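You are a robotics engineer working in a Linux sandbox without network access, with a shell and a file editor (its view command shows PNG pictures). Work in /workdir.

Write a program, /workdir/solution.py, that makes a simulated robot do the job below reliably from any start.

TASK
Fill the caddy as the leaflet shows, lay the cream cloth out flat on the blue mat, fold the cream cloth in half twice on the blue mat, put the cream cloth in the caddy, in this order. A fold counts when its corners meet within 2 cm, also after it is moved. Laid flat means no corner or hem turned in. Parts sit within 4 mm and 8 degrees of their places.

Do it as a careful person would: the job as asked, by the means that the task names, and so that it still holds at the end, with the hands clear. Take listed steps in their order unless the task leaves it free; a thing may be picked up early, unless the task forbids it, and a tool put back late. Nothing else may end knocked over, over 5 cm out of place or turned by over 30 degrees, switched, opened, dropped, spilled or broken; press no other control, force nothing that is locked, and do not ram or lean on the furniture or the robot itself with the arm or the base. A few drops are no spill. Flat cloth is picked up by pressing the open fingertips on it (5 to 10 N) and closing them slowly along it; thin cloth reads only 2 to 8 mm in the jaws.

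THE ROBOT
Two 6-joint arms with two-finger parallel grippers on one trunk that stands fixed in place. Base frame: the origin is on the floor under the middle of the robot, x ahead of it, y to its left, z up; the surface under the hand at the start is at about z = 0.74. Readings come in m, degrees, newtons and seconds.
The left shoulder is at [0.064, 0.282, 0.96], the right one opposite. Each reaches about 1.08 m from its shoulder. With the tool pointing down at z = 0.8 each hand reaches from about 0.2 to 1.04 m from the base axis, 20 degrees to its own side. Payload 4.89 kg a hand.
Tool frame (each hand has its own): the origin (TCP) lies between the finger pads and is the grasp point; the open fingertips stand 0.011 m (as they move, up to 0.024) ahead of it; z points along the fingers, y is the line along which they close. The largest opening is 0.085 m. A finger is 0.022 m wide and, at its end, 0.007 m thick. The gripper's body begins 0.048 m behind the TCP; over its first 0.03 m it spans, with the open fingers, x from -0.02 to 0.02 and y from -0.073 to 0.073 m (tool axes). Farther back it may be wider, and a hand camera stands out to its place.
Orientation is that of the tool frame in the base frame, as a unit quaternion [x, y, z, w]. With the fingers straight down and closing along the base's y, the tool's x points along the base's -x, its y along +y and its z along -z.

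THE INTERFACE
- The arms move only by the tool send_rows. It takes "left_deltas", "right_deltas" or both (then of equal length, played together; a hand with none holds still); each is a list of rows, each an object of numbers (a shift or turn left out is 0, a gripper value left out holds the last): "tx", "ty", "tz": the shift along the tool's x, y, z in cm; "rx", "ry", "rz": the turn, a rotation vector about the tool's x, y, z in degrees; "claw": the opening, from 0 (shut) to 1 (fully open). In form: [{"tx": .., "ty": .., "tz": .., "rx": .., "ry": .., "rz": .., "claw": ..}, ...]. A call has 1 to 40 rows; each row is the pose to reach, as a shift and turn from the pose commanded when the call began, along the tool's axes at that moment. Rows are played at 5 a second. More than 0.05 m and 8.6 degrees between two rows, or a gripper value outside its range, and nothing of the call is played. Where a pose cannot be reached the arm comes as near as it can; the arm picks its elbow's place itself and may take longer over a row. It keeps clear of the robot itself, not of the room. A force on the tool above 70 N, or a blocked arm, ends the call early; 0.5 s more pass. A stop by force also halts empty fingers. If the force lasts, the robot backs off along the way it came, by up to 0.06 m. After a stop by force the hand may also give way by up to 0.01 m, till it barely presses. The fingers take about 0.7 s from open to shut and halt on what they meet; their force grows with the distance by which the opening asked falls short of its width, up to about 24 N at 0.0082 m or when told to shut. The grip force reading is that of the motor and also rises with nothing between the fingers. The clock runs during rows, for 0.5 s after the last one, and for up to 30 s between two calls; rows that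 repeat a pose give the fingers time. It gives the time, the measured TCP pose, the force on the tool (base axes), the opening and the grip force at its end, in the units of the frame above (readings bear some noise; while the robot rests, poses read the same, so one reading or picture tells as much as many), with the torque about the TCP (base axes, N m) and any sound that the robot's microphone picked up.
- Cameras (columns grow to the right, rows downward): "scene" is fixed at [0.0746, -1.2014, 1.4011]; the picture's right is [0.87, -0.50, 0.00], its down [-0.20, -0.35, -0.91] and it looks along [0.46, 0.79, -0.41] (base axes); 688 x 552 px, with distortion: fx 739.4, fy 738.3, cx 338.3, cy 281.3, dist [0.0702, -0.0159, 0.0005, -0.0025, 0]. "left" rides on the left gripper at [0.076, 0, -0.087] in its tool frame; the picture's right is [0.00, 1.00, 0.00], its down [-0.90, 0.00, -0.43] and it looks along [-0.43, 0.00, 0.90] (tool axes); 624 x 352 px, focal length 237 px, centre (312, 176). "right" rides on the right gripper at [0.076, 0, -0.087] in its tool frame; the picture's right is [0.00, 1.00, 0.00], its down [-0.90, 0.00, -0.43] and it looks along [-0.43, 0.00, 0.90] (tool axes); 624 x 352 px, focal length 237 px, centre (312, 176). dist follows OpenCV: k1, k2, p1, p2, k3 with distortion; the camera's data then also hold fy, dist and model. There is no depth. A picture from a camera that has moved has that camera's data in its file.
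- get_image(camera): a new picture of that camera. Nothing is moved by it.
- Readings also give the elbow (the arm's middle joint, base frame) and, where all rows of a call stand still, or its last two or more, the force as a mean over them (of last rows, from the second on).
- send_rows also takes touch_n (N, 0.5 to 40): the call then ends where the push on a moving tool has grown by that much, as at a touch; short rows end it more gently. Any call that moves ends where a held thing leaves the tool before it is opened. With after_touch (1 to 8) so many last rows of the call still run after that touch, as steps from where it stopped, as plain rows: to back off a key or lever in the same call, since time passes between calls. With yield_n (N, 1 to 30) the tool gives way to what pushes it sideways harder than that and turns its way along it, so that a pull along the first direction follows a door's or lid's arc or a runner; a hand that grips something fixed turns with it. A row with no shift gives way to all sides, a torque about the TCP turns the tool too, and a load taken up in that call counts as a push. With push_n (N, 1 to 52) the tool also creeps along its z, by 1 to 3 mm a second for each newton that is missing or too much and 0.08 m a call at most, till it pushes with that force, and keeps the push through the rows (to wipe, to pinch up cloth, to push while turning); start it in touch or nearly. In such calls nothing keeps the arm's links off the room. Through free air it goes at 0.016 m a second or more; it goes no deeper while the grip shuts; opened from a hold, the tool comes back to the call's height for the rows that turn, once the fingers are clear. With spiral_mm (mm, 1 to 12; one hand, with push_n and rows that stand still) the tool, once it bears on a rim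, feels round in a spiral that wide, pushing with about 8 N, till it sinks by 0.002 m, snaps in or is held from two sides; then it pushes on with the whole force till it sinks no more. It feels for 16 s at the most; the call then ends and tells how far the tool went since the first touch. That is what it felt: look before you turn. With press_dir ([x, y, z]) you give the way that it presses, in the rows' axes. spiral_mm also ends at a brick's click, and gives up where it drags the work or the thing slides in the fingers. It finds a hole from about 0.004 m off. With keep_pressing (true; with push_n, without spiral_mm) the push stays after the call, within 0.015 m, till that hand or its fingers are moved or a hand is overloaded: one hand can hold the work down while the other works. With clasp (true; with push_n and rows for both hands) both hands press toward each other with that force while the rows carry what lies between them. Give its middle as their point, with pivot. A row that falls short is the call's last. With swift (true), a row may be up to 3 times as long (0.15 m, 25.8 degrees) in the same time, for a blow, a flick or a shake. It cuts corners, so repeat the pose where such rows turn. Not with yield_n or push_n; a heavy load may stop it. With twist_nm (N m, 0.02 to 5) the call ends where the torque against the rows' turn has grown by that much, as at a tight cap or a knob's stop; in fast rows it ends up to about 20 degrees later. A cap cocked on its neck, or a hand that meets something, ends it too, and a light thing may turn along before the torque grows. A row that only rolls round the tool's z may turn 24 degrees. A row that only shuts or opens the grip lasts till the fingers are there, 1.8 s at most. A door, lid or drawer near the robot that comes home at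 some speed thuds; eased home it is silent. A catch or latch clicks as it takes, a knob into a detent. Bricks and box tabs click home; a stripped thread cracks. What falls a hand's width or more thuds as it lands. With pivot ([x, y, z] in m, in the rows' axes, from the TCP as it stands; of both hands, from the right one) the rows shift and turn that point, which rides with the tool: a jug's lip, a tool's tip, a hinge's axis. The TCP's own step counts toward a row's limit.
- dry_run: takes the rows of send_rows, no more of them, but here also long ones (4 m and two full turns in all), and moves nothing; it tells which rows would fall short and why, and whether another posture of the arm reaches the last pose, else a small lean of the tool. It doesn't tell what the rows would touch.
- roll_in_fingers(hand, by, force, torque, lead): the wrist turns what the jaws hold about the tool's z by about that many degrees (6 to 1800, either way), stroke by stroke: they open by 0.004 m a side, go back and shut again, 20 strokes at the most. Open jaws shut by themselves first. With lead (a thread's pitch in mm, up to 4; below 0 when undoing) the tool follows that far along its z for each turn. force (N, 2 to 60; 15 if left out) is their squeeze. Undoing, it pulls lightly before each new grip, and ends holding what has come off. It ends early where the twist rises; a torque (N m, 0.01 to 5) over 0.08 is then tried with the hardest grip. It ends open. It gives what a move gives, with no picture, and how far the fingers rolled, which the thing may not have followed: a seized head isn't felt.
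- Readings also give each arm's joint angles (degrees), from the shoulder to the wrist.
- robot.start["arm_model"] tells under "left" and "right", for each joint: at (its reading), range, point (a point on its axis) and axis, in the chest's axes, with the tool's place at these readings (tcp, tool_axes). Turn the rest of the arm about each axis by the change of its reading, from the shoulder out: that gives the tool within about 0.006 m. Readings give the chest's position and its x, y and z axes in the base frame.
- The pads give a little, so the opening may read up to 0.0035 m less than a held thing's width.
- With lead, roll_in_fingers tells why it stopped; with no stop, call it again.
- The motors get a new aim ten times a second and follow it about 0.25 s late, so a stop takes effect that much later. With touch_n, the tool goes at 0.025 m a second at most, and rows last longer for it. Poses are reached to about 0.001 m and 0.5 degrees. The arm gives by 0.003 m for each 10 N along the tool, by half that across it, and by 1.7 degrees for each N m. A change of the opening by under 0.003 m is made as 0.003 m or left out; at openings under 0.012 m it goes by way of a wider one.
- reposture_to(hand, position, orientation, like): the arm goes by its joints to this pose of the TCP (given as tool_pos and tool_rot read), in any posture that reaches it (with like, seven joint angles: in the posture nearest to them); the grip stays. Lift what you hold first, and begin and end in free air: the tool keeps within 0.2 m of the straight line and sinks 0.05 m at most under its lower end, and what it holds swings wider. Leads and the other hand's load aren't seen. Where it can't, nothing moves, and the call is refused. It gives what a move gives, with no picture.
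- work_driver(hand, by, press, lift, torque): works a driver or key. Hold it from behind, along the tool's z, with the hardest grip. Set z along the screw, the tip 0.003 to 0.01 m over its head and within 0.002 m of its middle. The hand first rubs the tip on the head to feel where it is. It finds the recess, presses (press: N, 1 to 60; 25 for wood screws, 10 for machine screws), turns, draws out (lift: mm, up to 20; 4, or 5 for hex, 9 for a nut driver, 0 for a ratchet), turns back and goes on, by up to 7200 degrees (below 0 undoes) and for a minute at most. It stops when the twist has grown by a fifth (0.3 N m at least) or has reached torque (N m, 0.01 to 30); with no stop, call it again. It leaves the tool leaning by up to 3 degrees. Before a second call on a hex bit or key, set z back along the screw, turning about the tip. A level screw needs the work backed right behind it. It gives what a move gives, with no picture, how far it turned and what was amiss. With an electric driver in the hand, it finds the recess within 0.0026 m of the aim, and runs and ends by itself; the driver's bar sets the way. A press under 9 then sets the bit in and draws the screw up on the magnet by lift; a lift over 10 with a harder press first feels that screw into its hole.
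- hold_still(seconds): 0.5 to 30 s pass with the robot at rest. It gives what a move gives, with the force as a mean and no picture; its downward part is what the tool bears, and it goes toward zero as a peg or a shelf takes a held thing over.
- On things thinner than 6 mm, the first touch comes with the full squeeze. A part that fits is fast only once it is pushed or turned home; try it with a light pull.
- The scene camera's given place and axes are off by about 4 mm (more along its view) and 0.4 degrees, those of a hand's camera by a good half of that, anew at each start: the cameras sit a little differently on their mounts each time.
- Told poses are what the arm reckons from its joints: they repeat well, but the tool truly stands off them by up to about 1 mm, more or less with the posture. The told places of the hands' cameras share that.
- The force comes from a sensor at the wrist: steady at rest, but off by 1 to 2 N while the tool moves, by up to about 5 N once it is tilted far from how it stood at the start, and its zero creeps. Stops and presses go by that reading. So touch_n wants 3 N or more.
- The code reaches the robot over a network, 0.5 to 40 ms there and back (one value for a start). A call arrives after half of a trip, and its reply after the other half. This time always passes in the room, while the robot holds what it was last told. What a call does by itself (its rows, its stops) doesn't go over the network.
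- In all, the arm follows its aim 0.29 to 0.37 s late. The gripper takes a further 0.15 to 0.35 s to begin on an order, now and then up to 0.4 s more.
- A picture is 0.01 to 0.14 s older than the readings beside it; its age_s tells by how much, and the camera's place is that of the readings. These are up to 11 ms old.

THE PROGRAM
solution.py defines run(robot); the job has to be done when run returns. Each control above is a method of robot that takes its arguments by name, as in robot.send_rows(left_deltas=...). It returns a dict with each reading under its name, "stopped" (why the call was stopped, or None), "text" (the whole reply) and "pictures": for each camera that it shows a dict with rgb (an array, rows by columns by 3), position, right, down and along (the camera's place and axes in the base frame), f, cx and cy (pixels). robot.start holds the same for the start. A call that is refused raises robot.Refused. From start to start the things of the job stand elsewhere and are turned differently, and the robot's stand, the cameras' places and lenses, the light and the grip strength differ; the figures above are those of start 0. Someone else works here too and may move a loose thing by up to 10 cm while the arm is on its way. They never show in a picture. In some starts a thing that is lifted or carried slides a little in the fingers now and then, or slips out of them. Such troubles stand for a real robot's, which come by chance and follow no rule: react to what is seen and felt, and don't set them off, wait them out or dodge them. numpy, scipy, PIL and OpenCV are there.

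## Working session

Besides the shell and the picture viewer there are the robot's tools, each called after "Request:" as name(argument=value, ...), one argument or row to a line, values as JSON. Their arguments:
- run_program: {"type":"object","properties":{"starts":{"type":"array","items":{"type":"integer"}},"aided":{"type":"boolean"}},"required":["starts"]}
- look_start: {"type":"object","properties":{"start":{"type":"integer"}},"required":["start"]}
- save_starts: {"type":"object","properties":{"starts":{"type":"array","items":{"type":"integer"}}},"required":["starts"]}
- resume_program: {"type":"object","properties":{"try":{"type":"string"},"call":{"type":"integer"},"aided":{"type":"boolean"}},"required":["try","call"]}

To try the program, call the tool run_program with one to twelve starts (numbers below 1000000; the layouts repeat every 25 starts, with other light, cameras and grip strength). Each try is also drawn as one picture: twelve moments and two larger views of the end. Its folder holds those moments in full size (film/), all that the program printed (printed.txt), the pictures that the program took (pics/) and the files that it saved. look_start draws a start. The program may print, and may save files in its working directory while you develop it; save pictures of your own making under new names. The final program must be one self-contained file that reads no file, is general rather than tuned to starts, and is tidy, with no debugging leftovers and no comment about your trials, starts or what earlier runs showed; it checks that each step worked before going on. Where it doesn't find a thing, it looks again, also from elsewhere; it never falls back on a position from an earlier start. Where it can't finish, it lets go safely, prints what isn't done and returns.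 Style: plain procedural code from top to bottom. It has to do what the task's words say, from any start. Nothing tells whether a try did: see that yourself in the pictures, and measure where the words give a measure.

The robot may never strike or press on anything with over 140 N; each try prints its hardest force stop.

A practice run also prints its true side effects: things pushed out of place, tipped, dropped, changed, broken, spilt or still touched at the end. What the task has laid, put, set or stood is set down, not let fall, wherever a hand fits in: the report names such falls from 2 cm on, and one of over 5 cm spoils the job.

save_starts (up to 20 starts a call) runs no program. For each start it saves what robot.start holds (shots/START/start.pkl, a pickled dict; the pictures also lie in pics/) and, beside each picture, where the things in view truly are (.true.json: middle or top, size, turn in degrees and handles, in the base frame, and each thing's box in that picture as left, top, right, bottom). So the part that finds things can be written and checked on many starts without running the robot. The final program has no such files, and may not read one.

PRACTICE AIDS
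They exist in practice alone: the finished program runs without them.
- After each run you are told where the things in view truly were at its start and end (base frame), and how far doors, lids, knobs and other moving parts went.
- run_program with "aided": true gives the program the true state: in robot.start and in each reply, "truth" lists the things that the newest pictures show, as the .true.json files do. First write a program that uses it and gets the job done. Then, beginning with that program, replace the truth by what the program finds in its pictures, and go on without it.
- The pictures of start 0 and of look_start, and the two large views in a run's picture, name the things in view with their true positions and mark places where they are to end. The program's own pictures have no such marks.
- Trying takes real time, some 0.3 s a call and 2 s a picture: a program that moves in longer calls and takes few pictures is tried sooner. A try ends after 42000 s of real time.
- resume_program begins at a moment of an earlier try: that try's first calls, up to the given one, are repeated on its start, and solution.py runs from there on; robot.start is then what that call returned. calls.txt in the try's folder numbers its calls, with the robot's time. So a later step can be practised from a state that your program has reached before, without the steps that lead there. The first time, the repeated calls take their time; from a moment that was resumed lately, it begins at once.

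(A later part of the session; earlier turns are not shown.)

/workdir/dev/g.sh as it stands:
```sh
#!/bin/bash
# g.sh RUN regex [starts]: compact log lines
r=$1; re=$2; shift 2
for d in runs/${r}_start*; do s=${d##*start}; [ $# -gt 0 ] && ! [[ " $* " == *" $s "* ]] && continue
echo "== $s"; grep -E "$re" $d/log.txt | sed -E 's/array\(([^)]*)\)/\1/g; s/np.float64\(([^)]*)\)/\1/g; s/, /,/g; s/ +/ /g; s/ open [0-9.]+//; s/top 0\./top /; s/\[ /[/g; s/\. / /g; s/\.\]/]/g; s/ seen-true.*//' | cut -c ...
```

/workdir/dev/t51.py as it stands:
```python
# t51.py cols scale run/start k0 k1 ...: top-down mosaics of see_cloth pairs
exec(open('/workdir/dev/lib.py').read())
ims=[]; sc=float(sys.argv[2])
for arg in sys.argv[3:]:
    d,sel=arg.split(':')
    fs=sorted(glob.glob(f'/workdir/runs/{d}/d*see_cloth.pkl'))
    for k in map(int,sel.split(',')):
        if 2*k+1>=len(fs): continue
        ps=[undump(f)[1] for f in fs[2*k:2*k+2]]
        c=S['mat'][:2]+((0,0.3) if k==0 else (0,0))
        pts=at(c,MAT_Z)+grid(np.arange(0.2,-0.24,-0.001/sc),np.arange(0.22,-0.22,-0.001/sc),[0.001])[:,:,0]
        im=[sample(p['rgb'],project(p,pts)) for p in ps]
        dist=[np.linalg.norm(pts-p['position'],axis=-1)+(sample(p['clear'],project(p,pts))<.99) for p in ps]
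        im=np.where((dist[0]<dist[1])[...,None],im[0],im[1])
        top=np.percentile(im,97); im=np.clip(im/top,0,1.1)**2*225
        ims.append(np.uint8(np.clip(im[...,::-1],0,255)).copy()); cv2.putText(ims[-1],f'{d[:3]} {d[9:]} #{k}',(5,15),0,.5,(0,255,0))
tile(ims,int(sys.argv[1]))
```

Request:
run_program(
  starts=[1,26,20,45,4,22,17,2,3,27,9,19],
  aided=true,
)

```text
start 1: the program ran to its end; ended at 234 s after 113 calls; force stops 0; side effects: none; picture: runs/074_start1/film.png
truly, at the start (base frame, m): blue starch bottle middle [0.764, 0.367, 0.803], turned 92.0 degrees; yellow stain stick middle [0.902, 0.242, 0.786], turned 147.0 degrees; round clothes brush middle [0.96, 0.225, 0.793], turned -110.0 degrees; green lint roll middle [0.907, 0.462, 0.79], turned 139.0 degrees; orange stopper middle [0.849, 0.361, 0.752], turned -87.0 degrees; cream cloth middle [0.571, 0.369, 0.739], its own corners [[0.441, 0.545, 0.711], [0.441, 0.204, 0.714], [0.708, 0.199, 0.746], [0.704, 0.54, 0.741]], 99% lying open; blue mat top [0.675, -0.005, 0.744], turned -90.0 degrees; caddy top [0.623, -0.375, 0.744], turned -90.0 degrees; caddy middle [0.66, -0.375, 0.772], turned -90.0 degrees
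truly, at the end (base frame, m): blue starch bottle middle [0.764, 0.367, 0.803], turned 92.0 degrees; yellow stain stick middle [0.902, 0.242, 0.786], turned 147.0 degrees; round clothes brush middle [0.96, 0.225, 0.793], turned -110.0 degrees; green lint roll middle [0.907, 0.462, 0.79], turned 139.0 degrees; orange stopper middle [0.849, 0.361, 0.752], turned -87.0 degrees; cream cloth middle [0.628, -0.371, 0.749], its own corners [[0.699, -0.453, 0.746], [0.699, -0.442, 0.75], [0.7, -0.444, 0.746], [0.697, -0.447, 0.746]], 26% lying open; blue mat top [0.675, -0.005, 0.744], turned -90.0 degrees; caddy top [0.623, -0.375, 0.744], turned -90.0 degrees; caddy middle [0.66, -0.375, 0.772], turned -90.0 degrees

start 26: the program ran to its end; ended at 235 s after 112 calls; force stops 0; side effects: none; picture: runs/074_start26/film.png
truly, at the start (base frame, m): blue starch bottle middle [0.764, 0.367, 0.803], turned 92.0 degrees; yellow stain stick middle [0.902, 0.242, 0.786], turned 147.0 degrees; round clothes brush middle [0.96, 0.225, 0.793], turned -110.0 degrees; green lint roll middle [0.907, 0.462, 0.79], turned 139.0 degrees; orange stopper middle [0.849, 0.361, 0.752], turned -87.0 degrees; cream cloth middle [0.571, 0.369, 0.739], its own corners [[0.441, 0.545, 0.711], [0.441, 0.204, 0.714], [0.708, 0.199, 0.746], [0.704, 0.54, 0.741]], 99% lying open; blue mat top [0.675, -0.005, 0.744], turned -90.0 degrees; caddy top [0.623, -0.375, 0.744], turned -90.0 degrees; caddy middle [0.66, -0.375, 0.772], turned -90.0 degrees
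truly, at the end (base frame, m): blue starch bottle middle [0.764, 0.367, 0.803], turned 92.0 degrees; yellow stain stick middle [0.902, 0.242, 0.786], turned 147.0 degrees; round clothes brush middle [0.96, 0.225, 0.793], turned -110.0 degrees; green lint roll middle [0.907, 0.462, 0.79], turned 139.0 degrees; orange stopper middle [0.849, 0.361, 0.752], turned -87.0 degrees; cream cloth middle [0.629, -0.369, 0.752], its own corners [[0.7, -0.452, 0.747], [0.696, -0.445, 0.749], [0.7, -0.447, 0.746], [0.694, -0.448, 0.746]], 24% lying open; blue mat top [0.675, -0.005, 0.744], turned -90.0 degrees; caddy top [0.623, -0.375, 0.744], turned -90.0 degrees; caddy middle [0.66, -0.375, 0.772], turned -90.0 degrees

start 20: the program ran to its end; ended at 127 s after 71 calls; force stops 0; side effects: none; picture: runs/074_start20/film.png
truly, at the start (base frame, m): blue starch bottle middle [0.93, 0.282, 0.803], turned 66.0 degrees; yellow stain stick middle [0.836, 0.348, 0.786], turned -12.0 degrees; round clothes brush middle [1.017, 0.3, 0.793], turned 179.0 degrees; green lint roll middle [0.861, 0.459, 0.79], turned 57.0 degrees; orange stopper middle [0.775, 0.333, 0.752], turned 77.0 degrees; cream cloth middle [0.623, 0.387, 0.74], its own corners [[0.493, 0.566, 0.716], [0.491, 0.226, 0.713], [0.757, 0.215, 0.745], [0.761, 0.555, 0.741]], 100% lying open; blue mat top [0.725, 0.045, 0.744], turned -90.0 degrees; caddy top [0.673, -0.325, 0.744], turned -90.0 degrees; caddy middle [0.71, -0.325, 0.772], turned -90.0 degrees
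truly, at the end (base frame, m): blue starch bottle middle [0.93, 0.282, 0.803], turned 66.0 degrees; yellow stain stick middle [0.836, 0.348, 0.786], turned -12.0 degrees; round clothes brush middle [1.017, 0.3, 0.793], turned 179.0 degrees; green lint roll middle [0.861, 0.459, 0.79], turned 57.0 degrees; orange stopper middle [0.775, 0.333, 0.752], turned 77.0 degrees; cream cloth middle [0.867, -0.1, 0.76], its own corners [[0.802, -0.09, 0.745], [0.948, -0.14, 0.741], [0.902, -0.174, 0.744], [0.88, -0.01, 0.745]], 21% lying open; blue mat top [0.725, 0.045, 0.744], turned -90.0 degrees; caddy top [0.673, -0.325, 0.744], turned -90.0 degrees; leaflet middle [1.063, -0.058, 0.873], turned -86.0 degrees; caddy middle [0.71, -0.325, 0.772], turned -90.0 degrees
Trying again: the right hand fell short of its goal
Trying again: there is no room for the hands at the cloth
Trying again: there is no room for the hands at the cloth
Trying again: there is no room for the hands at the cloth

start 45: the program ran to its end; ended at 127 s after 71 calls; force stops 0; side effects: none; picture: runs/074_start45/film.png
truly, at the start (base frame, m): blue starch bottle middle [0.93, 0.282, 0.803], turned 66.0 degrees; yellow stain stick middle [0.836, 0.348, 0.786], turned -12.0 degrees; round clothes brush middle [1.017, 0.3, 0.793], turned 179.0 degrees; green lint roll middle [0.861, 0.459, 0.79], turned 57.0 degrees; orange stopper middle [0.775, 0.333, 0.752], turned 77.0 degrees; cream cloth middle [0.623, 0.387, 0.74], its own corners [[0.493, 0.566, 0.716], [0.491, 0.226, 0.713], [0.757, 0.215, 0.745], [0.761, 0.555, 0.741]], 100% lying open; blue mat top [0.725, 0.045, 0.744], turned -90.0 degrees; caddy top [0.673, -0.325, 0.744], turned -90.0 degrees
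truly, at the end (base frame, m): blue starch bottle middle [0.93, 0.282, 0.803], turned 66.0 degrees; yellow stain stick middle [0.836, 0.348, 0.786], turned -12.0 degrees; round clothes brush middle [1.017, 0.3, 0.793], turned 179.0 degrees; green lint roll middle [0.861, 0.459, 0.79], turned 57.0 degrees; orange stopper middle [0.775, 0.333, 0.752], turned 77.0 degrees; cream cloth middle [0.865, -0.09, 0.761], its own corners [[0.844, -0.035, 0.745], [0.92, -0.124, 0.747], [0.875, -0.141, 0.745], [0.871, 0.006, 0.745]], 21% lying open; blue mat top [0.725, 0.045, 0.744], turned -90.0 degrees; caddy top [0.673, -0.325, 0.744], turned -90.0 degrees; leaflet middle [1.063, -0.058, 0.873], turned -86.0 degrees; caddy middle [0.71, -0.325, 0.772], turned -90.0 degrees
Trying again: the right hand fell short of its goal
Trying again: there is no room for the hands at the cloth
Trying again: there is no room for the hands at the cloth
Trying again: there is no room for the hands at the cloth

start 4: the program ran to its end; ended at 277 s after 126 calls; force stops 0; side effects: none; picture: runs/074_start4/film.png
truly, at the start (base frame, m): blue starch bottle middle [0.716, 0.271, 0.803], turned 68.0 degrees; yellow stain stick middle [0.926, 0.381, 0.786], turned 6.0 degrees; round clothes brush middle [0.797, 0.227, 0.793], turned 91.0 degrees; green lint roll middle [0.858, 0.297, 0.79], turned -24.0 degrees; orange stopper middle [0.736, 0.377, 0.752], turned -155.0 degrees; cream cloth middle [0.567, 0.287, 0.739], its own corners [[0.445, 0.455, 0.701], [0.443, 0.12, 0.715], [0.709, 0.124, 0.745], [0.696, 0.456, 0.741]], 94% lying open; blue mat top [0.675, -0.055, 0.744], turned -90.0 degrees; caddy top [0.623, -0.425, 0.744], turned -90.0 degrees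; caddy middle [0.66, -0.425, 0.772], turned -90.0 degrees
truly, at the end (base frame, m): blue starch bottle middle [0.716, 0.271, 0.803], turned 68.0 degrees; yellow stain stick middle [0.926, 0.381, 0.786], turned 6.0 degrees; round clothes brush middle [0.797, 0.227, 0.793], turned 91.0 degrees; green lint roll middle [0.858, 0.297, 0.79], turned -24.0 degrees; orange stopper middle [0.736, 0.377, 0.752], turned -155.0 degrees; cream cloth middle [0.62, -0.415, 0.751], its own corners [[0.695, -0.503, 0.746], [0.695, -0.487, 0.748], [0.7, -0.475, 0.746], [0.695, -0.481, 0.747]], 25% lying open; blue mat top [0.675, -0.055, 0.744], turned -90.0 degrees; caddy top [0.623, -0.425, 0.744], turned -90.0 degrees; caddy middle [0.66, -0.425, 0.772], turned -90.0 degrees

start 22: the program ran to its end; ended at 278 s after 156 calls; force stops 0; side effects: none; picture: runs/074_start22/film.png
truly, at the start (base frame, m): blue starch bottle middle [0.719, 0.116, 0.803], turned -119.0 degrees; yellow stain stick middle [0.725, 0.19, 0.786], turned -103.0 degrees; round clothes brush middle [0.732, 0.266, 0.793], turned 7.0 degrees; green lint roll middle [0.911, 0.003, 0.79], turned 108.0 degrees; orange stopper middle [0.818, 0.143, 0.752], turned -146.0 degrees; cream cloth middle [0.53, 0.192, 0.74], its own corners [[0.394, 0.366, 0.717], [0.391, 0.026, 0.73], [0.669, 0.022, 0.745], [0.664, 0.364, 0.741]], 100% lying open; blue mat top [0.625, -0.155, 0.744], turned -90.0 degrees; caddy top [0.573, -0.525, 0.744], turned -90.0 degrees; caddy middle [0.61, -0.525, 0.772], turned -90.0 degrees
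truly, at the end (base frame, m): blue starch bottle middle [0.719, 0.116, 0.803], turned -119.0 degrees; yellow stain stick middle [0.725, 0.19, 0.786], turned -103.0 degrees; round clothes brush middle [0.732, 0.266, 0.793], turned 7.0 degrees; green lint roll middle [0.911, 0.003, 0.79], turned 108.0 degrees; orange stopper middle [0.818, 0.143, 0.752], turned -146.0 degrees; cream cloth middle [0.544, -0.151, 0.745], its own corners [[0.396, 0.023, 0.74], [0.405, -0.317, 0.741], [0.683, -0.318, 0.745], [0.673, 0.017, 0.745]], 100% lying open; blue mat top [0.625, -0.155, 0.744], turned -90.0 degrees; caddy top [0.573, -0.525, 0.744], turned -90.0 degrees; caddy middle [0.61, -0.525, 0.772], turned -90.0 degrees; leaflet middle [0.933, -0.306, 0.873], turned -102.0 degrees
Trying again: the left hand fell short of its goal
Trying again: the fingertips did not meet the cloth
Trying again: the left hand fell short of its goal
Trying again: the left hand fell short of its goal

start 17: the program ran to its end; ended at 238 s after 112 calls; force stops 0; side effects: none; picture: runs/074_start17/film.png
truly, at the start (base frame, m): blue starch bottle middle [0.802, 0.309, 0.803], turned -172.0 degrees; yellow stain stick middle [0.894, 0.201, 0.786], turned -50.0 degrees; round clothes brush middle [0.726, 0.41, 0.793], turned 76.0 degrees; green lint roll middle [0.984, 0.277, 0.79], turned -79.0 degrees; orange stopper middle [0.809, 0.492, 0.752], turned 43.0 degrees; cream cloth middle [0.567, 0.41, 0.739], its own corners [[0.444, 0.597, 0.721], [0.445, 0.26, 0.693], [0.688, 0.229, 0.745], [0.715, 0.568, 0.741]], 96% lying open; blue mat top [0.675, 0.045, 0.744], turned -90.0 degrees; caddy top [0.623, -0.325, 0.744], turned -90.0 degrees; caddy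 middle [0.66, -0.325, 0.772], turned -90.0 degrees
truly, at the end (base frame, m): blue starch bottle middle [0.802, 0.309, 0.803], turned -172.0 degrees; yellow stain stick middle [0.894, 0.201, 0.786], turned -50.0 degrees; round clothes brush middle [0.726, 0.41, 0.793], turned 76.0 degrees; green lint roll middle [0.984, 0.277, 0.79], turned -79.0 degrees; orange stopper middle [0.809, 0.492, 0.752], turned 43.0 degrees; cream cloth middle [0.627, -0.317, 0.749], its own corners [[0.697, -0.4, 0.747], [0.694, -0.395, 0.749], [0.697, -0.392, 0.746], [0.694, -0.395, 0.746]], 25% lying open; blue mat top [0.675, 0.045, 0.744], turned -90.0 degrees; caddy top [0.623, -0.325, 0.744], turned -90.0 degrees; caddy middle [0.66, -0.325, 0.772], turned -90.0 degrees

start 2: the program ran to its end; ended at 188 s after 89 calls; force stops 0; side effects: none; picture: runs/074_start2/film.png
truly, at the start (base frame, m): blue starch bottle middle [0.777, 0.313, 0.803], turned -34.0 degrees; yellow stain stick middle [0.881, 0.375, 0.786], turned 103.0 degrees; round clothes brush middle [0.865, 0.235, 0.793], turned -140.0 degrees; green lint roll middle [1.036, 0.256, 0.79], turned 7.0 degrees; orange stopper middle [0.704, 0.453, 0.752], turned 163.0 degrees; cream cloth middle [0.638, 0.274, 0.752], its own corners [[0.55, 0.393, 0.743], [0.557, 0.166, 0.741], [0.689, 0.156, 0.741], [0.715, 0.388, 0.741]], 41% lying open; blue mat top [0.725, -0.055, 0.744], turned -90.0 degrees; caddy top [0.673, -0.425, 0.744], turned -90.0 degrees; caddy middle [0.71, -0.425, 0.772], turned -90.0 degrees
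truly, at the end (base frame, m): blue starch bottle middle [0.806, 0.315, 0.803], turned -45.0 degrees; yellow stain stick middle [0.881, 0.375, 0.786], turned 103.0 degrees; round clothes brush middle [0.865, 0.235, 0.793], turned -140.0 degrees; green lint roll middle [1.036, 0.256, 0.79], turned 7.0 degrees; orange stopper middle [0.723, 0.496, 0.752], turned -137.0 degrees; cream cloth middle [0.873, -0.173, 0.761], its own corners [[0.919, -0.111, 0.745], [0.813, -0.153, 0.779], [0.821, -0.236, 0.745], [0.852, -0.096, 0.748]], 20% lying open; blue mat top [0.725, -0.055, 0.744], turned -90.0 degrees; caddy top [0.673, -0.425, 0.744], turned -90.0 degrees; leaflet middle [1.06, -0.077, 0.873], turned -89.0 degrees; caddy middle [0.71, -0.425, 0.772], turned -90.0 degrees
Trying again: the left hand fell short of its goal
Trying again: the left hand fell short of its goal
Trying again: the left hand fell short of its goal
Trying again: the left hand fell short of its goal
Trying again: the left hand fell short of its goal
Trying again: the left hand fell short of its goal
Trying again: the left hand fell short of its goal
Trying again: the left hand fell short of its goal
Trying again: the left hand fell short of its goal
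Trying again: the left hand fell short of its goal

start 3: the program ran to its end; ended at 185 s after 89 calls; force stops 0; side effects: none; picture: runs/074_start3/film.png
truly, at the start (base frame, m): blue starch bottle middle [0.954, 0.144, 0.803], turned -94.0 degrees; yellow stain stick middle [0.859, 0.247, 0.786], turned 133.0 degrees; round clothes brush middle [0.648, 0.442, 0.793], turned -176.0 degrees; green lint roll middle [0.838, 0.319, 0.79], turned -29.0 degrees; orange stopper middle [0.938, 0.276, 0.752], turned 30.0 degrees; cream cloth middle [0.638, 0.274, 0.752], its own corners [[0.55, 0.393, 0.743], [0.557, 0.166, 0.741], [0.689, 0.156, 0.741], [0.715, 0.388, 0.741]], 41% lying open; blue mat top [0.725, -0.055, 0.744], turned -90.0 degrees; caddy top [0.673, -0.425, 0.744], turned -90.0 degrees; caddy middle [0.71, -0.425, 0.772], turned -90.0 degrees
truly, at the end (base frame, m): blue starch bottle middle [0.954, 0.144, 0.803], turned -94.0 degrees; yellow stain stick middle [0.859, 0.247, 0.786], turned 133.0 degrees; round clothes brush middle [0.648, 0.442, 0.793], turned -176.0 degrees; green lint roll middle [0.838, 0.319, 0.79], turned -29.0 degrees; orange stopper middle [0.938, 0.276, 0.752], turned 30.0 degrees; cream cloth middle [0.873, -0.183, 0.764], its own corners [[0.838, -0.116, 0.763], [0.788, -0.156, 0.745], [0.838, -0.202, 0.745], [0.863, -0.076, 0.746]], 21% lying open; blue mat top [0.725, -0.055, 0.744], turned -90.0 degrees; caddy top [0.673, -0.425, 0.744], turned -90.0 degrees; leaflet middle [1.066, -0.131, 0.873], turned -103.0 degrees; caddy middle [0.71, -0.425, 0.772], turned -90.0 degrees
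Trying again: the left hand fell short of its goal
Trying again: the left hand fell short of its goal
Trying again: the left hand fell short of its goal
Trying again: the left hand fell short of its goal
Trying again: the left hand fell short of its goal
Trying again: the left hand fell short of its goal
Trying again: the left hand fell short of its goal
Trying again: the left hand fell short of its goal
Trying again: the left hand fell short of its goal
Trying again: the left hand fell short of its goal

start 27: the program ran to its end; ended at 155 s after 84 calls; force stops 0; side effects: none; picture: runs/074_start27/film.png
truly, at the start (base frame, m): blue starch bottle middle [0.777, 0.313, 0.803], turned -34.0 degrees; yellow stain stick middle [0.881, 0.375, 0.786], turned 103.0 degrees; round clothes brush middle [0.865, 0.235, 0.793], turned -140.0 degrees; green lint roll middle [1.036, 0.256, 0.79], turned 7.0 degrees; orange stopper middle [0.704, 0.453, 0.752], turned 163.0 degrees; cream cloth middle [0.638, 0.274, 0.752], its own corners [[0.55, 0.393, 0.743], [0.557, 0.166, 0.741], [0.689, 0.156, 0.741], [0.715, 0.388, 0.741]], 41% lying open; blue mat top [0.725, -0.055, 0.744], turned -90.0 degrees; caddy top [0.673, -0.425, 0.744], turned -90.0 degrees
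truly, at the end (base frame, m): blue starch bottle middle [0.808, 0.316, 0.803], turned -46.0 degrees; yellow stain stick middle [0.881, 0.375, 0.786], turned 103.0 degrees; round clothes brush middle [0.865, 0.235, 0.793], turned -140.0 degrees; green lint roll middle [1.036, 0.256, 0.79], turned 7.0 degrees; orange stopper middle [0.72, 0.491, 0.752], turned -149.0 degrees; cream cloth middle [0.878, -0.173, 0.759], its own corners [[0.883, -0.066, 0.748], [0.781, -0.142, 0.745], [0.828, -0.226, 0.745], [0.848, -0.12, 0.745]], 25% lying open; blue mat top [0.725, -0.055, 0.744], turned -90.0 degrees; caddy top [0.673, -0.425, 0.744], turned -90.0 degrees; leaflet middle [1.06, -0.077, 0.873], turned -89.0 degrees; caddy middle [0.71, -0.425, 0.772], turned -90.0 degrees
Trying again: the left hand fell short of its goal
Trying again: the left hand fell short of its goal
Trying again: there is no room for the hands at the cloth
Trying again: there is no room for the hands at the cloth
Trying again: there is no room for the hands at the cloth

start 9: the program ran to its end; ended at 167 s after 80 calls; force stops 0; side effects: none; picture: runs/074_start9/film.png
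truly, at the start (base frame, m): blue starch bottle middle [0.924, 0.105, 0.803], turned -161.0 degrees; yellow stain stick middle [0.784, 0.079, 0.786], turned 73.0 degrees; round clothes brush middle [0.828, 0.219, 0.793], turned -81.0 degrees; green lint roll middle [0.817, 0.144, 0.79], turned 40.0 degrees; orange stopper middle [0.915, 0.241, 0.752], turned -5.0 degrees; cream cloth middle [0.639, 0.214, 0.74], its own corners [[0.511, 0.404, 0.741], [0.489, 0.065, 0.719], [0.758, 0.03, 0.745], [0.791, 0.369, 0.741]], 100% lying open; blue mat top [0.725, -0.155, 0.744], turned -90.0 degrees; caddy top [0.673, -0.525, 0.744], turned -90.0 degrees
truly, at the end (base frame, m): blue starch bottle middle [0.924, 0.105, 0.803], turned -161.0 degrees; yellow stain stick middle [0.784, 0.079, 0.786], turned 72.0 degrees; round clothes brush middle [0.828, 0.219, 0.793], turned -81.0 degrees; green lint roll middle [0.817, 0.144, 0.79], turned 40.0 degrees; orange stopper middle [0.915, 0.241, 0.752], turned -5.0 degrees; cream cloth middle [0.872, -0.276, 0.761], its own corners [[0.891, -0.207, 0.745], [0.813, -0.273, 0.774], [0.83, -0.342, 0.745], [0.835, -0.22, 0.745]], 20% lying open; blue mat top [0.725, -0.155, 0.744], turned -90.0 degrees; caddy top [0.673, -0.525, 0.744], turned -90.0 degrees; leaflet middle [1.049, -0.188, 0.873], turned -94.0 degrees; caddy middle [0.71, -0.525, 0.772], turned -90.0 degrees
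Trying again: the left hand fell short of its goal
Trying again: the left hand fell short of its goal
Trying again: the left hand fell short of its goal
Trying again: the left hand fell short of its goal
Trying again: the left hand fell short of its goal
Trying again: the left hand fell short of its goal
Trying again: the left hand fell short of its goal
Trying again: the left hand fell short of its goal
Trying again: the left hand fell short of its goal
Trying again: the left hand fell short of its goal

start 19: the program ran to its end; ended at 244 s after 111 calls; force stops 0; side effects: none; picture: runs/074_start19/film.png
truly, at the start (base frame, m): blue starch bottle middle [0.736, 0.338, 0.803], turned -90.0 degrees; yellow stain stick middle [0.876, 0.411, 0.786], turned -161.0 degrees; round clothes brush middle [0.854, 0.477, 0.793], turned -178.0 degrees; green lint roll middle [0.921, 0.26, 0.79], turned 116.0 degrees; orange stopper middle [0.846, 0.32, 0.752], turned -107.0 degrees; cream cloth middle [0.581, 0.38, 0.74], its own corners [[0.441, 0.552, 0.717], [0.444, 0.213, 0.737], [0.723, 0.219, 0.741], [0.71, 0.551, 0.741]], 100% lying open; blue mat top [0.675, -0.005, 0.744], turned -90.0 degrees; caddy top [0.623, -0.375, 0.744], turned -90.0 degrees; caddy middle [0.66, -0.375, 0.772], turned -90.0 degrees
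truly, at the end (base frame, m): blue starch bottle middle [0.736, 0.338, 0.803], turned -90.0 degrees; yellow stain stick middle [0.876, 0.411, 0.786], turned -161.0 degrees; round clothes brush middle [0.854, 0.477, 0.793], turned -178.0 degrees; green lint roll middle [0.921, 0.26, 0.79], turned 116.0 degrees; orange stopper middle [0.846, 0.32, 0.752], turned -107.0 degrees; cream cloth middle [0.623, -0.368, 0.75], its own corners [[0.695, -0.453, 0.746], [0.692, -0.446, 0.748], [0.7, -0.433, 0.746], [0.687, -0.444, 0.746]], 25% lying open; blue mat top [0.675, -0.005, 0.744], turned -90.0 degrees; caddy top [0.623, -0.375, 0.744], turned -90.0 degrees; caddy middle [0.66, -0.375, 0.772], turned -90.0 degrees
```

```bash
cd /workdir; W=130 dev/g.sh 074 'TROUBLE|GAVE|Error|END|  cloth|overhang|hold'|grep -v 'hold?.*,[3-4][0-9]\.[0-9]*)]' | cut -c1-130
```

```text
== 1
 29.0 cloth 0.08274 true [[-234,209,-30],[33,204,2],[29,545,-3],[-234,550,-33]] top 747 sides 269 341 265 341
 63.8 cloth 0.07893 true [[-169,-162,1],[69,-168,1],[69,166,1],[-169,179,1]] top 774 sides 238 334 238 341
 80.5 cloth 0.08995 true [[-224,-162,-4],[54,-167,1],[53,170,1],[-226,179,-3]] top 751 sides 278 337 279 341
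 89.7 hold? [(0.0016,32.3),(0.0016,28.)]
 108.9 cloth 0.09289 true [[-135,-165,1],[145,-170,1],[143,166,1],[-137,174,2]] top 758 sides 280 336 280 339
 140.8 cloth 0.04237 true [[-230,-77,-4],[48,-69,1],[40,-67,1],[-232,-80,-20]] top 757 B-T near [-2 -3 -16] far [-8 2]
 171.3 cloth 0.02322 at [-173,-58,8] [[6,2,9],[-4,-1,-7],[-5,2,-6],[2,-3,5]] top 777 SPREAD 19
 190.3 overhang 0.003 at [-215,-55,2] [[3,2,7],[-1,-1,-5],[-2,2,-4],[-1,-2,1]] top 775 SPREAD 13
 205.3 overhang 0.016 at [-230,-55,-1] [[4,2,8],[-1,-1,-4],[-2,2,-4],[-2,-2,1]] top 775 SPREAD 13
 234.2 END at [24,-442,3] [[0,5,3],[1,3,-1],[-2,-1,-1],[0,-7,-1]] top 778 SPREAD 12
== 17
 29.1 cloth 0.08128 true [[-230,215,-51],[13,184,1],[40,523,-3],[-231,552,-23]] top 746 sides 250 340 273 338
 69.3 cloth 0.07933 true [[-168,-172,1],[70,-176,4],[69,157,1],[-170,170,1]] top 774 sides 238 333 239 342
 84.0 cloth 0.09076 true [[-223,-171,-4],[55,-176,1],[53,163,1],[-227,170,-4]] top 749 sides 278 339 280 341
 112.3 cloth 0.09347 true [[-134,-165,1],[147,-168,1],[143,167,1],[-138,174,1]] top 758 sides 281 335 281 339
 145.3 cloth 0.04299 true [[-230,-125,-5],[50,-122,1],[43,-121,1],[-233,-129,-18]] top 757 B-T near [-3 -4 -13] far [-7 1]
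 175.7 cloth 0.02317 at [-176,-112,3] [[2,3,2],[-1,-2,-2],[0,2,-1],[-1,-3,0]] top 777 SPREAD 6
 194.6 overhang 0.001 at [-216,-108,-2] [[1,2,2],[1,-2,-1],[1,2,0],[-2,-3,1]] top 777 SPREAD 6
 209.8 overhang 0.018 at [-232,-107,-6] [[0,2,3],[1,-2,-2],[1,2,-1],[-2,-3,-1]] top 777 SPREAD 7
 238.2 END at [20,-440,3] [[-2,0,2],[1,3,-1],[-2,0,-1],[1,-5,0]] top 778 SPREAD 8
== 19
 30.3 cloth 0.08532 true [[-231,218,-7],[48,224,-3],[35,556,-3],[-234,557,-27]] top 748 sides 279 332 270 340
 54.0 hold? [(0.0021,34.4),(0.0021,28.)]
 71.5 cloth 0.07945 true [[-169,-160,1],[71,-168,1],[69,166,1],[-169,179,1]] top 775 sides 240 334 238 339
 86.2 cloth 0.09099 true [[-225,-161,-4],[54,-168,1],[53,170,1],[-227,179,-4]] top 749 sides 279 338 280 340
 115.9 cloth 0.09432 true [[-145,-162,1],[134,-178,1],[143,160,1],[-137,176,1]] top 748 sides 279 338 280 338
 149.2 cloth 0.04372 true [[-229,-76,-6],[51,-74,1],[44,-70,1],[-234,-81,-13]] top 758 B-T near [-5 -5 -7] far [-7 4]
 180.0 cloth 0.02391 at [-175,-62,4] [[3,1,4],[0,-4,-3],[-4,8,-3],[2,-4,1]] top 77 SPREAD 15
 199.4 overhang 0.006 at [-214,-72,-1] [[1,1,4],[1,-4,-2],[-4,8,-2],[1,-4,0]] top 769 SPREAD 13
 214.8 overhang 0.017 at [-225,-72,-2] [[1,1,3],[2,-5,-1],[-4,7,-2],[0,-4,1]] top 769 SPREAD 13
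 244.2 END at [18,-439,3] [[-1,-2,1],[7,11,-1],[-6,0,-1],[2,-9,-1]] top 77 SPREAD 21
== 2
 29.2 cloth 0.03627 true [[-168,221,-3],[-36,211,-3],[-10,443,-3],[-175,448,-1]] top 781 PAIRS [-132 10] [-165 5]
 47.9 cloth 0.07351 true [[-131,211,-3],[117,239,-3],[113,545,-3],[-158,536,-1]] top 766 sides 250 306 271 326
 79.1 cloth 0.07379 true [[-133,-185,1],[74,-168,2],[64,163,1],[-165,149,3]] top 766 sides 208 331 229 336
 95.9 cloth 0.0882 true [[-226,-180,-4],[49,-186,1],[54,146,1],[-222,154,0]] top 748 sides 275 332 276 334
 111.3 TROUBLE the left hand fell short of its goal [[0.8633,0.1009,1.0557],[0.8806,-0.196 , 1.056 ]]
 121.5 TROUBLE the left hand fell short of its goal [[0.8948,-0.0769, 0.9444],[0.9246,-0.3026, 0.9404]]
 129.8 TROUBLE the left hand fell short of its goal [[0.893 ,-0.0787, 0.9453],[0.9076,-0.2928, 0.9411]]
 138.0 TROUBLE the left hand fell short of its goal [[0.8939,-0.0778, 0.9437],[0.9068,-0.2924, 0.941 ]]
 146.3 TROUBLE the left hand fell short of its goal [[0.8936,-0.0782, 0.9447],[0.9068,-0.2922, 0.9409]]
 154.5 TROUBLE the left hand fell short of its goal [[0.8939,-0.0783, 0.9463],[0.9075,-0.2933, 0.9411]]
 162.8 TROUBLE the left hand fell short of its goal [[0.8937,-0.0784, 0.9447],[0.9067,-0.2925, 0.9415]]
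 171.3 TROUBLE the left hand fell short of its goal [[0.8946,-0.0763, 0.9463],[0.9079,-0.2908, 0.9408]]
 179.5 TROUBLE the left hand fell short of its goal [[0.8927,-0.0787, 0.9439],[0.9072,-0.2933, 0.9407]]
 187.8 TROUBLE the left hand fell short of its goal [[0.894 ,-0.0798, 0.9439],[0.9071,-0.2944, 0.9409]]
 187.8 GAVE UP the cloth could not be folded and put away
== 20
 29.5 cloth 0.08325 true [[-234,181,-31],[32,170,1],[36,510,-3],[-232,521,-28]] top 745 sides 268 340 269 340
 60.9 cloth 0.07927 true [[-168,-161,1],[66,-169,1],[70,166,1],[-167,180,1]] top 773 sides 234 335 237 341
 74.9 cloth 0.0898 true [[-226,-161,-4],[51,-168,1],[51,171,1],[-227,180,-4]] top 749 sides 277 339 278 341
 90.2 TROUBLE the right hand fell short of its goal [[0.8807,0.1983,1.056 ],[0.8648,-0.1073, 1.0556]]
 100.6 cloth 0.01827 true [[223,-185,-3],[177,-219,0],[155,-55,1],[77,-135,1]] top 811 PAIRS [46 34] [-78 -80]
 100.6 TROUBLE there is no room for the hands at the cloth [[0.916 ,-0.0096, 0.9454],[0.9158,-0.2162, 0.9411]]
 109.2 cloth 0.01821 true [[223,-185,-3],[177,-219,0],[155,-55,1],[77,-135,1]] top 811 PAIRS [46 34] [-78 -80]
 109.2 TROUBLE there is no room for the hands at the cloth [[0.9055,-0.012 , 0.9452],[0.9037,-0.2187, 0.9407]]
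 117.9 cloth 0.0183 true [[223,-185,-3],[177,-219,0],[155,-55,1],[77,-135,1]] top 811 PAIRS [46 34] [-78 -80]
 117.9 TROUBLE there is no room for the hands at the cloth [[0.9042,-0.0129, 0.946 ],[0.9041,-0.2197, 0.9413]]
 126.5 cloth 0.01856 true [[223,-185,-3],[177,-219,0],[155,-55,1],[77,-135,1]] top 811 PAIRS [46 34] [-78 -80]
== 22
 28.7 cloth 0.08638 true [[-234,181,-14],[44,177,1],[39,519,-3],[-231,521,-27]] top 745 sides 278 342 271 340
 42.1 hold? [(0.0019,28.5),(0.0016,29.)]
 59.3 cloth 0.07937 true [[-169,-165,1],[70,-169,1],[69,165,1],[-171,177,1]] top 774 sides 239 334 240 342
 78.8 cloth 0.08942 true [[-224,-164,-4],[56,-167,1],[51,169,1],[-228,177,-4]] top 752 sides 280 336 279 341
 80.7 TROUBLE the left hand fell short of its goal [[0.3902,0.0296,0.8489],[0.389 ,-0.337 , 0.8642]]
 91.5 cloth 0.08929 true [[-224,-164,-4],[56,-167,1],[51,169,1],[-228,177,-4]] top 752 sides 280 336 279 341
 110.5 hold? [(0.0019,28.2),(0.0019,28.6)]
 126.5 cloth 0.07913 true [[-168,-164,1],[70,-167,1],[69,166,1],[-170,177,1]] top 774 sides 238 333 239 341
 140.6 TROUBLE the fingertips did not meet the cloth [[0.496 ,-0.008 , 0.7688],[0.4959,-0.2886, 0.7691]]
 154.0 cloth 0.07974 true [[-168,-164,1],[71,-166,1],[70,167,1],[-174,176,1]] top 774 sides 239 333 244 340
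 173.4 hold? [(0.0029,29.3),(0.0029,9.9)]
 189.2 cloth 0.06237 true [[-126,-164,1],[53,-168,1],[61,165,8],[-123,177,1]] top 775 sides 179 333 185 341
 206.4 cloth 0.08645 true [[-224,-164,-4],[50,-166,1],[29,171,1],[-228,177,-4]] top 757 sides 274 338 257 341
 208.4 TROUBLE the left hand fell short of its goal [[0.3909,0.0303,0.8496],[0.3885,-0.3371, 0.8642]]
 219.2 cloth 0.08642 true [[-224,-164,-4],[50,-166,1],[29,171,1],[-228,177,-4]] top 757 sides 274 338 257 341
 234.0 hold? [(0.0019,29.1),(0.0019,28.5)]
 249.8 cloth 0.08067 true [[-170,-162,1],[74,-167,1],[82,163,1],[-171,179,1]] top 768 sides 244 330 254 341
 265.0 cloth 0.08904 true [[-220,-162,-3],[58,-163,1],[48,172,1],[-229,178,-4]] top 753 sides 278 335 277 340
 267.1 TROUBLE the left hand fell short of its goal [[0.3903,0.0326,0.8489],[0.3884,-0.3355, 0.8642]]
 278.1 cloth 0.08894 true [[-220,-162,-3],[58,-163,1],[48,172,1],[-229,178,-4]] top 753 sides 278 335 277 340
== 26
 29.0 cloth 0.08313 true [[-234,209,-30],[33,204,2],[29,545,-3],[-234,550,-33]] top 747 sides 269 341 265 341
 47.3 hold? [(0.0019,17.9),(0.0019,18.8)]
 64.6 cloth 0.07966 true [[-169,-164,1],[69,-169,2],[69,166,1],[-171,178,1]] top 774 sides 238 335 240 342
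 80.1 cloth 0.09016 true [[-225,-163,-4],[53,-169,1],[52,169,1],[-228,177,-4]] top 749 sides 278 338 280 340
 89.2 hold? [(0.0016,22.9),(0.0016,22.9)]
 108.6 cloth 0.09409 true [[-147,-163,1],[132,-177,1],[136,163,1],[-144,172,1]] top 748 sides 279 340 280 335
 124.4 hold? [(0.0019,19.8),(0.0019,18.2)]
 140.4 cloth 0.0435 true [[-229,-78,-5],[51,-72,1],[43,-71,1],[-233,-81,-15]] top 758 B-T near [-4 -3 -10] far [-8 1]
 150.0 hold? [(0.0019,22.6),(0.0024,21.7)]
 171.7 cloth 0.0236 at [-179,-66,2] [[2,2,2],[-1,-1,-1],[0,3,0],[-1,-2,1]] top 776 SPREAD 5
 190.6 overhang -0.001 at [-214,-64,-2] [[1,2,2],[1,-2,-1],[0,3,-1],[-2,-3,0]] top 776 SPREAD 6
 205.9 overhang 0.018 at [-233,-63,-8] [[1,2,4],[1,-2,-1],[1,3,-1],[-2,-3,-1]] top 777 SPREAD 7
 218.7 hold? [(0.0032,22.6)]
 228.5 hold? [(0.0032,22.9)]
 234.8 END at [22,-443,3] [[-2,3,2],[2,1,-1],[-4,0,-1],[2,-4,0]] top 778 SPREAD 8
== 27
 29.9 cloth 0.03656 true [[-168,221,-3],[-36,211,-3],[-10,443,-3],[-175,448,-1]] top 781 PAIRS [-132 10] [-165 5]
 47.6 cloth 0.07234 true [[-118,210,-3],[113,237,-3],[112,545,-3],[-159,533,-1]] top 766 sides 233 308 271 326
 61.7 hold? [(0.0021,27.1),(0.0021,27.6)]
 79.6 cloth 0.07194 true [[-121,-189,1],[67,-168,3],[69,163,1],[-166,142,3]] top 771 sides 189 331 236 334
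 95.6 cloth 0.08892 true [[-225,-183,-4],[49,-191,1],[57,142,1],[-221,148,-2]] top 749 sides 274 333 278 331
 110.3 TROUBLE the left hand fell short of its goal [[0.8621,0.1034,1.0573],[0.8799,-0.1973, 1.0568]]
 120.5 TROUBLE the left hand fell short of its goal [[0.8921,-0.0828, 0.9453],[0.9244,-0.3094, 0.9412]]
 128.9 cloth 0.02528 true [[56,-87,1],[103,-171,1],[123,-65,1],[158,-11,4]] top 796 PAIRS [-47 84] [35 54]
 128.9 TROUBLE there is no room for the hands at the cloth [[0.8924,-0.0811, 0.9444],[0.9007,-0.2919, 0.9413]]
 137.7 cloth 0.02513 true [[56,-87,1],[103,-171,1],[123,-65,1],[158,-11,4]] top 796 PAIRS [-47 84] [35 54]
 137.7 TROUBLE there is no room for the hands at the cloth [[0.8941,-0.0787, 0.9476],[0.9021,-0.2896, 0.941 ]]
 146.4 cloth 0.02528 true [[56,-87,1],[103,-171,1],[123,-65,1],[158,-11,4]] top 796 PAIRS [-47 84] [35 54]
 146.4 TROUBLE there is no room for the hands at the cloth [[0.8933,-0.08 , 0.9455],[0.9015,-0.2921, 0.9414]]
 155.1 cloth 0.02518 true [[56,-87,1],[103,-171,1],[123,-65,1],[158,-11,4]] top 796 PAIRS [-47 84] [35 54]
== 3
 29.3 cloth 0.03648 true [[-168,221,-3],[-36,211,-3],[-10,443,-3],[-175,448,-1]] top 781 PAIRS [-132 10] [-165 5]
 46.5 cloth 0.07358 true [[-156,226,-3],[118,230,-3],[109,553,-3],[-118,528,15]] top 764 sides 274 323 229 305
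 60.7 hold? [(0.002,31.8),(0.0016,28.5)]
 77.9 cloth 0.07908 true [[-164,-166,1],[69,-171,1],[65,164,1],[-165,169,2]] top 771 sides 233 335 230 335
 93.5 cloth 0.0895 true [[-223,-167,-4],[52,-171,1],[54,164,1],[-225,168,-1]] top 752 sides 275 335 279 335
 108.1 TROUBLE the left hand fell short of its goal [[0.8623,0.1026,1.0582],[0.8806,-0.1973, 1.0573]]
 118.2 TROUBLE the left hand fell short of its goal [[0.8956,-0.0736, 0.9443],[0.9294,-0.3016, 0.941 ]]
 126.6 TROUBLE the left hand fell short of its goal [[0.8912,-0.0851, 0.9446],[0.9068,-0.3022, 0.9407]]
 134.9 TROUBLE the left hand fell short of its goal [[0.8893,-0.0851, 0.9453],[0.9093,-0.301 , 0.9409]]
 143.2 TROUBLE the left hand fell short of its goal [[0.8907,-0.0845, 0.9436],[0.9089,-0.302 , 0.9411]]
 151.5 TROUBLE the left hand fell short of its goal [[0.89 ,-0.0852, 0.9458],[0.9075,-0.3003, 0.9411]]
 159.8 TROUBLE the left hand fell short of its goal [[0.8921,-0.0834, 0.9465],[0.9075,-0.2988, 0.941 ]]
 168.2 TROUBLE the left hand fell short of its goal [[0.8921,-0.0848, 0.9454],[0.9069,-0.3027, 0.9407]]
 176.5 TROUBLE the left hand fell short of its goal [[0.8914,-0.0858, 0.9442],[0.9068,-0.3028, 0.9406]]
 184.8 TROUBLE the left hand fell short of its goal [[0.8901,-0.0844, 0.9456],[0.9091,-0.3005, 0.9413]]
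 184.8 GAVE UP the cloth could not be folded and put away
== 4
 29.8 cloth 0.07909 true [[-232,175,-29],[34,179,1],[21,511,-3],[-230,510,-43]] top 753 sides 268 332 254 335
 74.3 cloth 0.0776 true [[-168,-161,1],[70,-168,1],[70,165,1],[-168,177,1]] top 775 sides 238 333 238 338
 91.1 cloth 0.09026 true [[-224,-162,-4],[55,-168,1],[55,169,1],[-226,177,-3]] top 749 sides 279 337 281 339
 119.7 cloth 0.0933 true [[-136,-165,1],[144,-174,1],[144,165,1],[-129,170,11]] top 755 sides 280 339 273 335
 136.1 hold? [(0.0019,25.5),(0.0019,27.3)]
 151.9 cloth 0.04269 true [[-230,-27,-5],[49,-23,1],[43,-20,1],[-230,-30,-18]] top 758 B-T near [0 -3 -13] far [-6 3]
 182.7 cloth 0.02288 at [-183,-2,2] [[-2,3,7],[4,-4,-1],[6,-2,0],[-9,3,-5]] top 778 SPREAD 17
 201.5 overhang 0.009 at [-216,-2,-6] [[-3,2,5],[5,-5,3],[6,-2,4],[-9,4,-10]] top 774 SPREAD 21
 216.3 overhang 0.014 at [-223,-1,-6] [[-3,2,4],[5,-5,3],[6,-3,4],[-8,4,-10]] top 773 SPREAD 21
 247.7 overhang 0.02 at [-229,-2,-5] [[-3,2,5],[6,-4,2],[6,-2,3],[-9,4,-10]] top 773 SPREAD 20
 277.4 END at [21,-432,3] [[-1,0,1],[4,12,-1],[-1,6,0],[-1,-16,-1]] top 773 SPREAD 28
== 45
 28.5 cloth 0.08336 true [[-234,181,-31],[32,170,1],[36,510,-3],[-232,521,-28]] top 745 sides 268 340 269 340
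 64.3 cloth 0.07824 true [[-166,-164,1],[68,-167,1],[69,166,1],[-170,177,1]] top 771 sides 234 333 239 341
 77.1 cloth 0.08946 true [[-226,-164,-4],[51,-169,1],[49,170,1],[-229,177,-6]] top 75 sides 277 339 278 341
 91.5 TROUBLE the right hand fell short of its goal [[0.8798,0.1987,1.0571],[0.8648,-0.1049, 1.057 ]]
 101.6 cloth 0.01725 true [[195,-169,3],[150,-186,1],[146,-39,1],[119,-80,1]] top 817 PAIRS [45 17] [-27 -41]
 101.6 TROUBLE there is no room for the hands at the cloth [[0.9213,-0.0026, 0.9447],[0.9293,-0.2156, 0.9431]]
 110.3 cloth 0.01711 true [[195,-169,3],[150,-186,1],[146,-39,1],[119,-80,1]] top 817 PAIRS [45 17] [-27 -41]
 110.3 TROUBLE there is no room for the hands at the cloth [[0.8901,-0.0017, 0.9451],[0.8898,-0.2071, 0.9412]]
 118.8 cloth 0.01709 true [[195,-169,3],[150,-186,1],[146,-39,1],[119,-80,1]] top 817 PAIRS [45 17] [-27 -41]
 118.8 TROUBLE there is no room for the hands at the cloth [[0.8889,-0.0037, 0.9438],[0.8895,-0.2085, 0.9409]]
 127.4 cloth 0.01714 true [[195,-169,3],[150,-186,1],[146,-39,1],[119,-80,1]] top 817 PAIRS [45 17] [-27 -41]
== 9
 28.3 cloth 0.08947 true [[-236,220,-25],[33,185,1],[66,524,-3],[-214,559,-3]] top 746 sides 273 341 282 340
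 62.3 cloth 0.07868 true [[-167,-169,1],[69,-173,2],[68,159,1],[-169,172,1]] top 773 sides 236 332 237 341
 76.8 cloth 0.0894 true [[-226,-169,-4],[52,-172,1],[49,167,1],[-230,172,-7]] top 75 sides 278 339 279 341
 92.2 TROUBLE the left hand fell short of its goal [[0.8317,0.0195,1.0561],[0.8807,-0.2947, 1.055 ]]
 102.2 TROUBLE the left hand fell short of its goal [[0.8602,-0.1469, 0.9446],[0.9122,-0.3898, 0.9409]]
 110.3 TROUBLE the left hand fell short of its goal [[0.8574,-0.1523, 0.9451],[0.907 ,-0.393 , 0.9417]]
 118.5 TROUBLE the left hand fell short of its goal [[0.8575,-0.1528, 0.943 ],[0.9119,-0.398 , 0.9407]]
 126.6 TROUBLE the left hand fell short of its goal [[0.8569,-0.1521, 0.9441],[0.9111,-0.3958, 0.9409]]
 134.8 TROUBLE the left hand fell short of its goal [[0.8583,-0.1518, 0.9467],[0.907 ,-0.3932, 0.9409]]
 143.0 TROUBLE the left hand fell short of its goal [[0.8572,-0.1516, 0.9464],[0.9088,-0.3929, 0.9411]]
 151.1 TROUBLE the left hand fell short of its goal [[0.8568,-0.1519, 0.9448],[0.9092,-0.3939, 0.9406]]
 159.3 TROUBLE the left hand fell short of its goal [[0.8565,-0.1519, 0.945 ],[0.9101,-0.3945, 0.9414]]
 167.4 TROUBLE the left hand fell short of its goal [[0.8584,-0.1528, 0.945 ],[0.9095,-0.3963, 0.9404]]
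 167.4 GAVE UP the cloth could not be folded and put away
```

```bash
cd /workdir; sed -i 's/np.arange(0.24,-0.24,-0.001\/sc),np.arange(0.25,-0.25,-0.001\/sc)/np.arange(0.2,-0.24,-0.001\/sc),np.arange(0.22,-0.22,-0.001\/sc)/' dev/t51.py; python3 dev/t51.py 6 0.68 074_start1:2 074_start26:2 074_start20:2 074_start45:2 074_start4:2 074_start22:2 074_start17:2 074_start9:2 074_start19:2 074_start2:3 074_start3:3 074_start27:3
```

```text
(no output)
```

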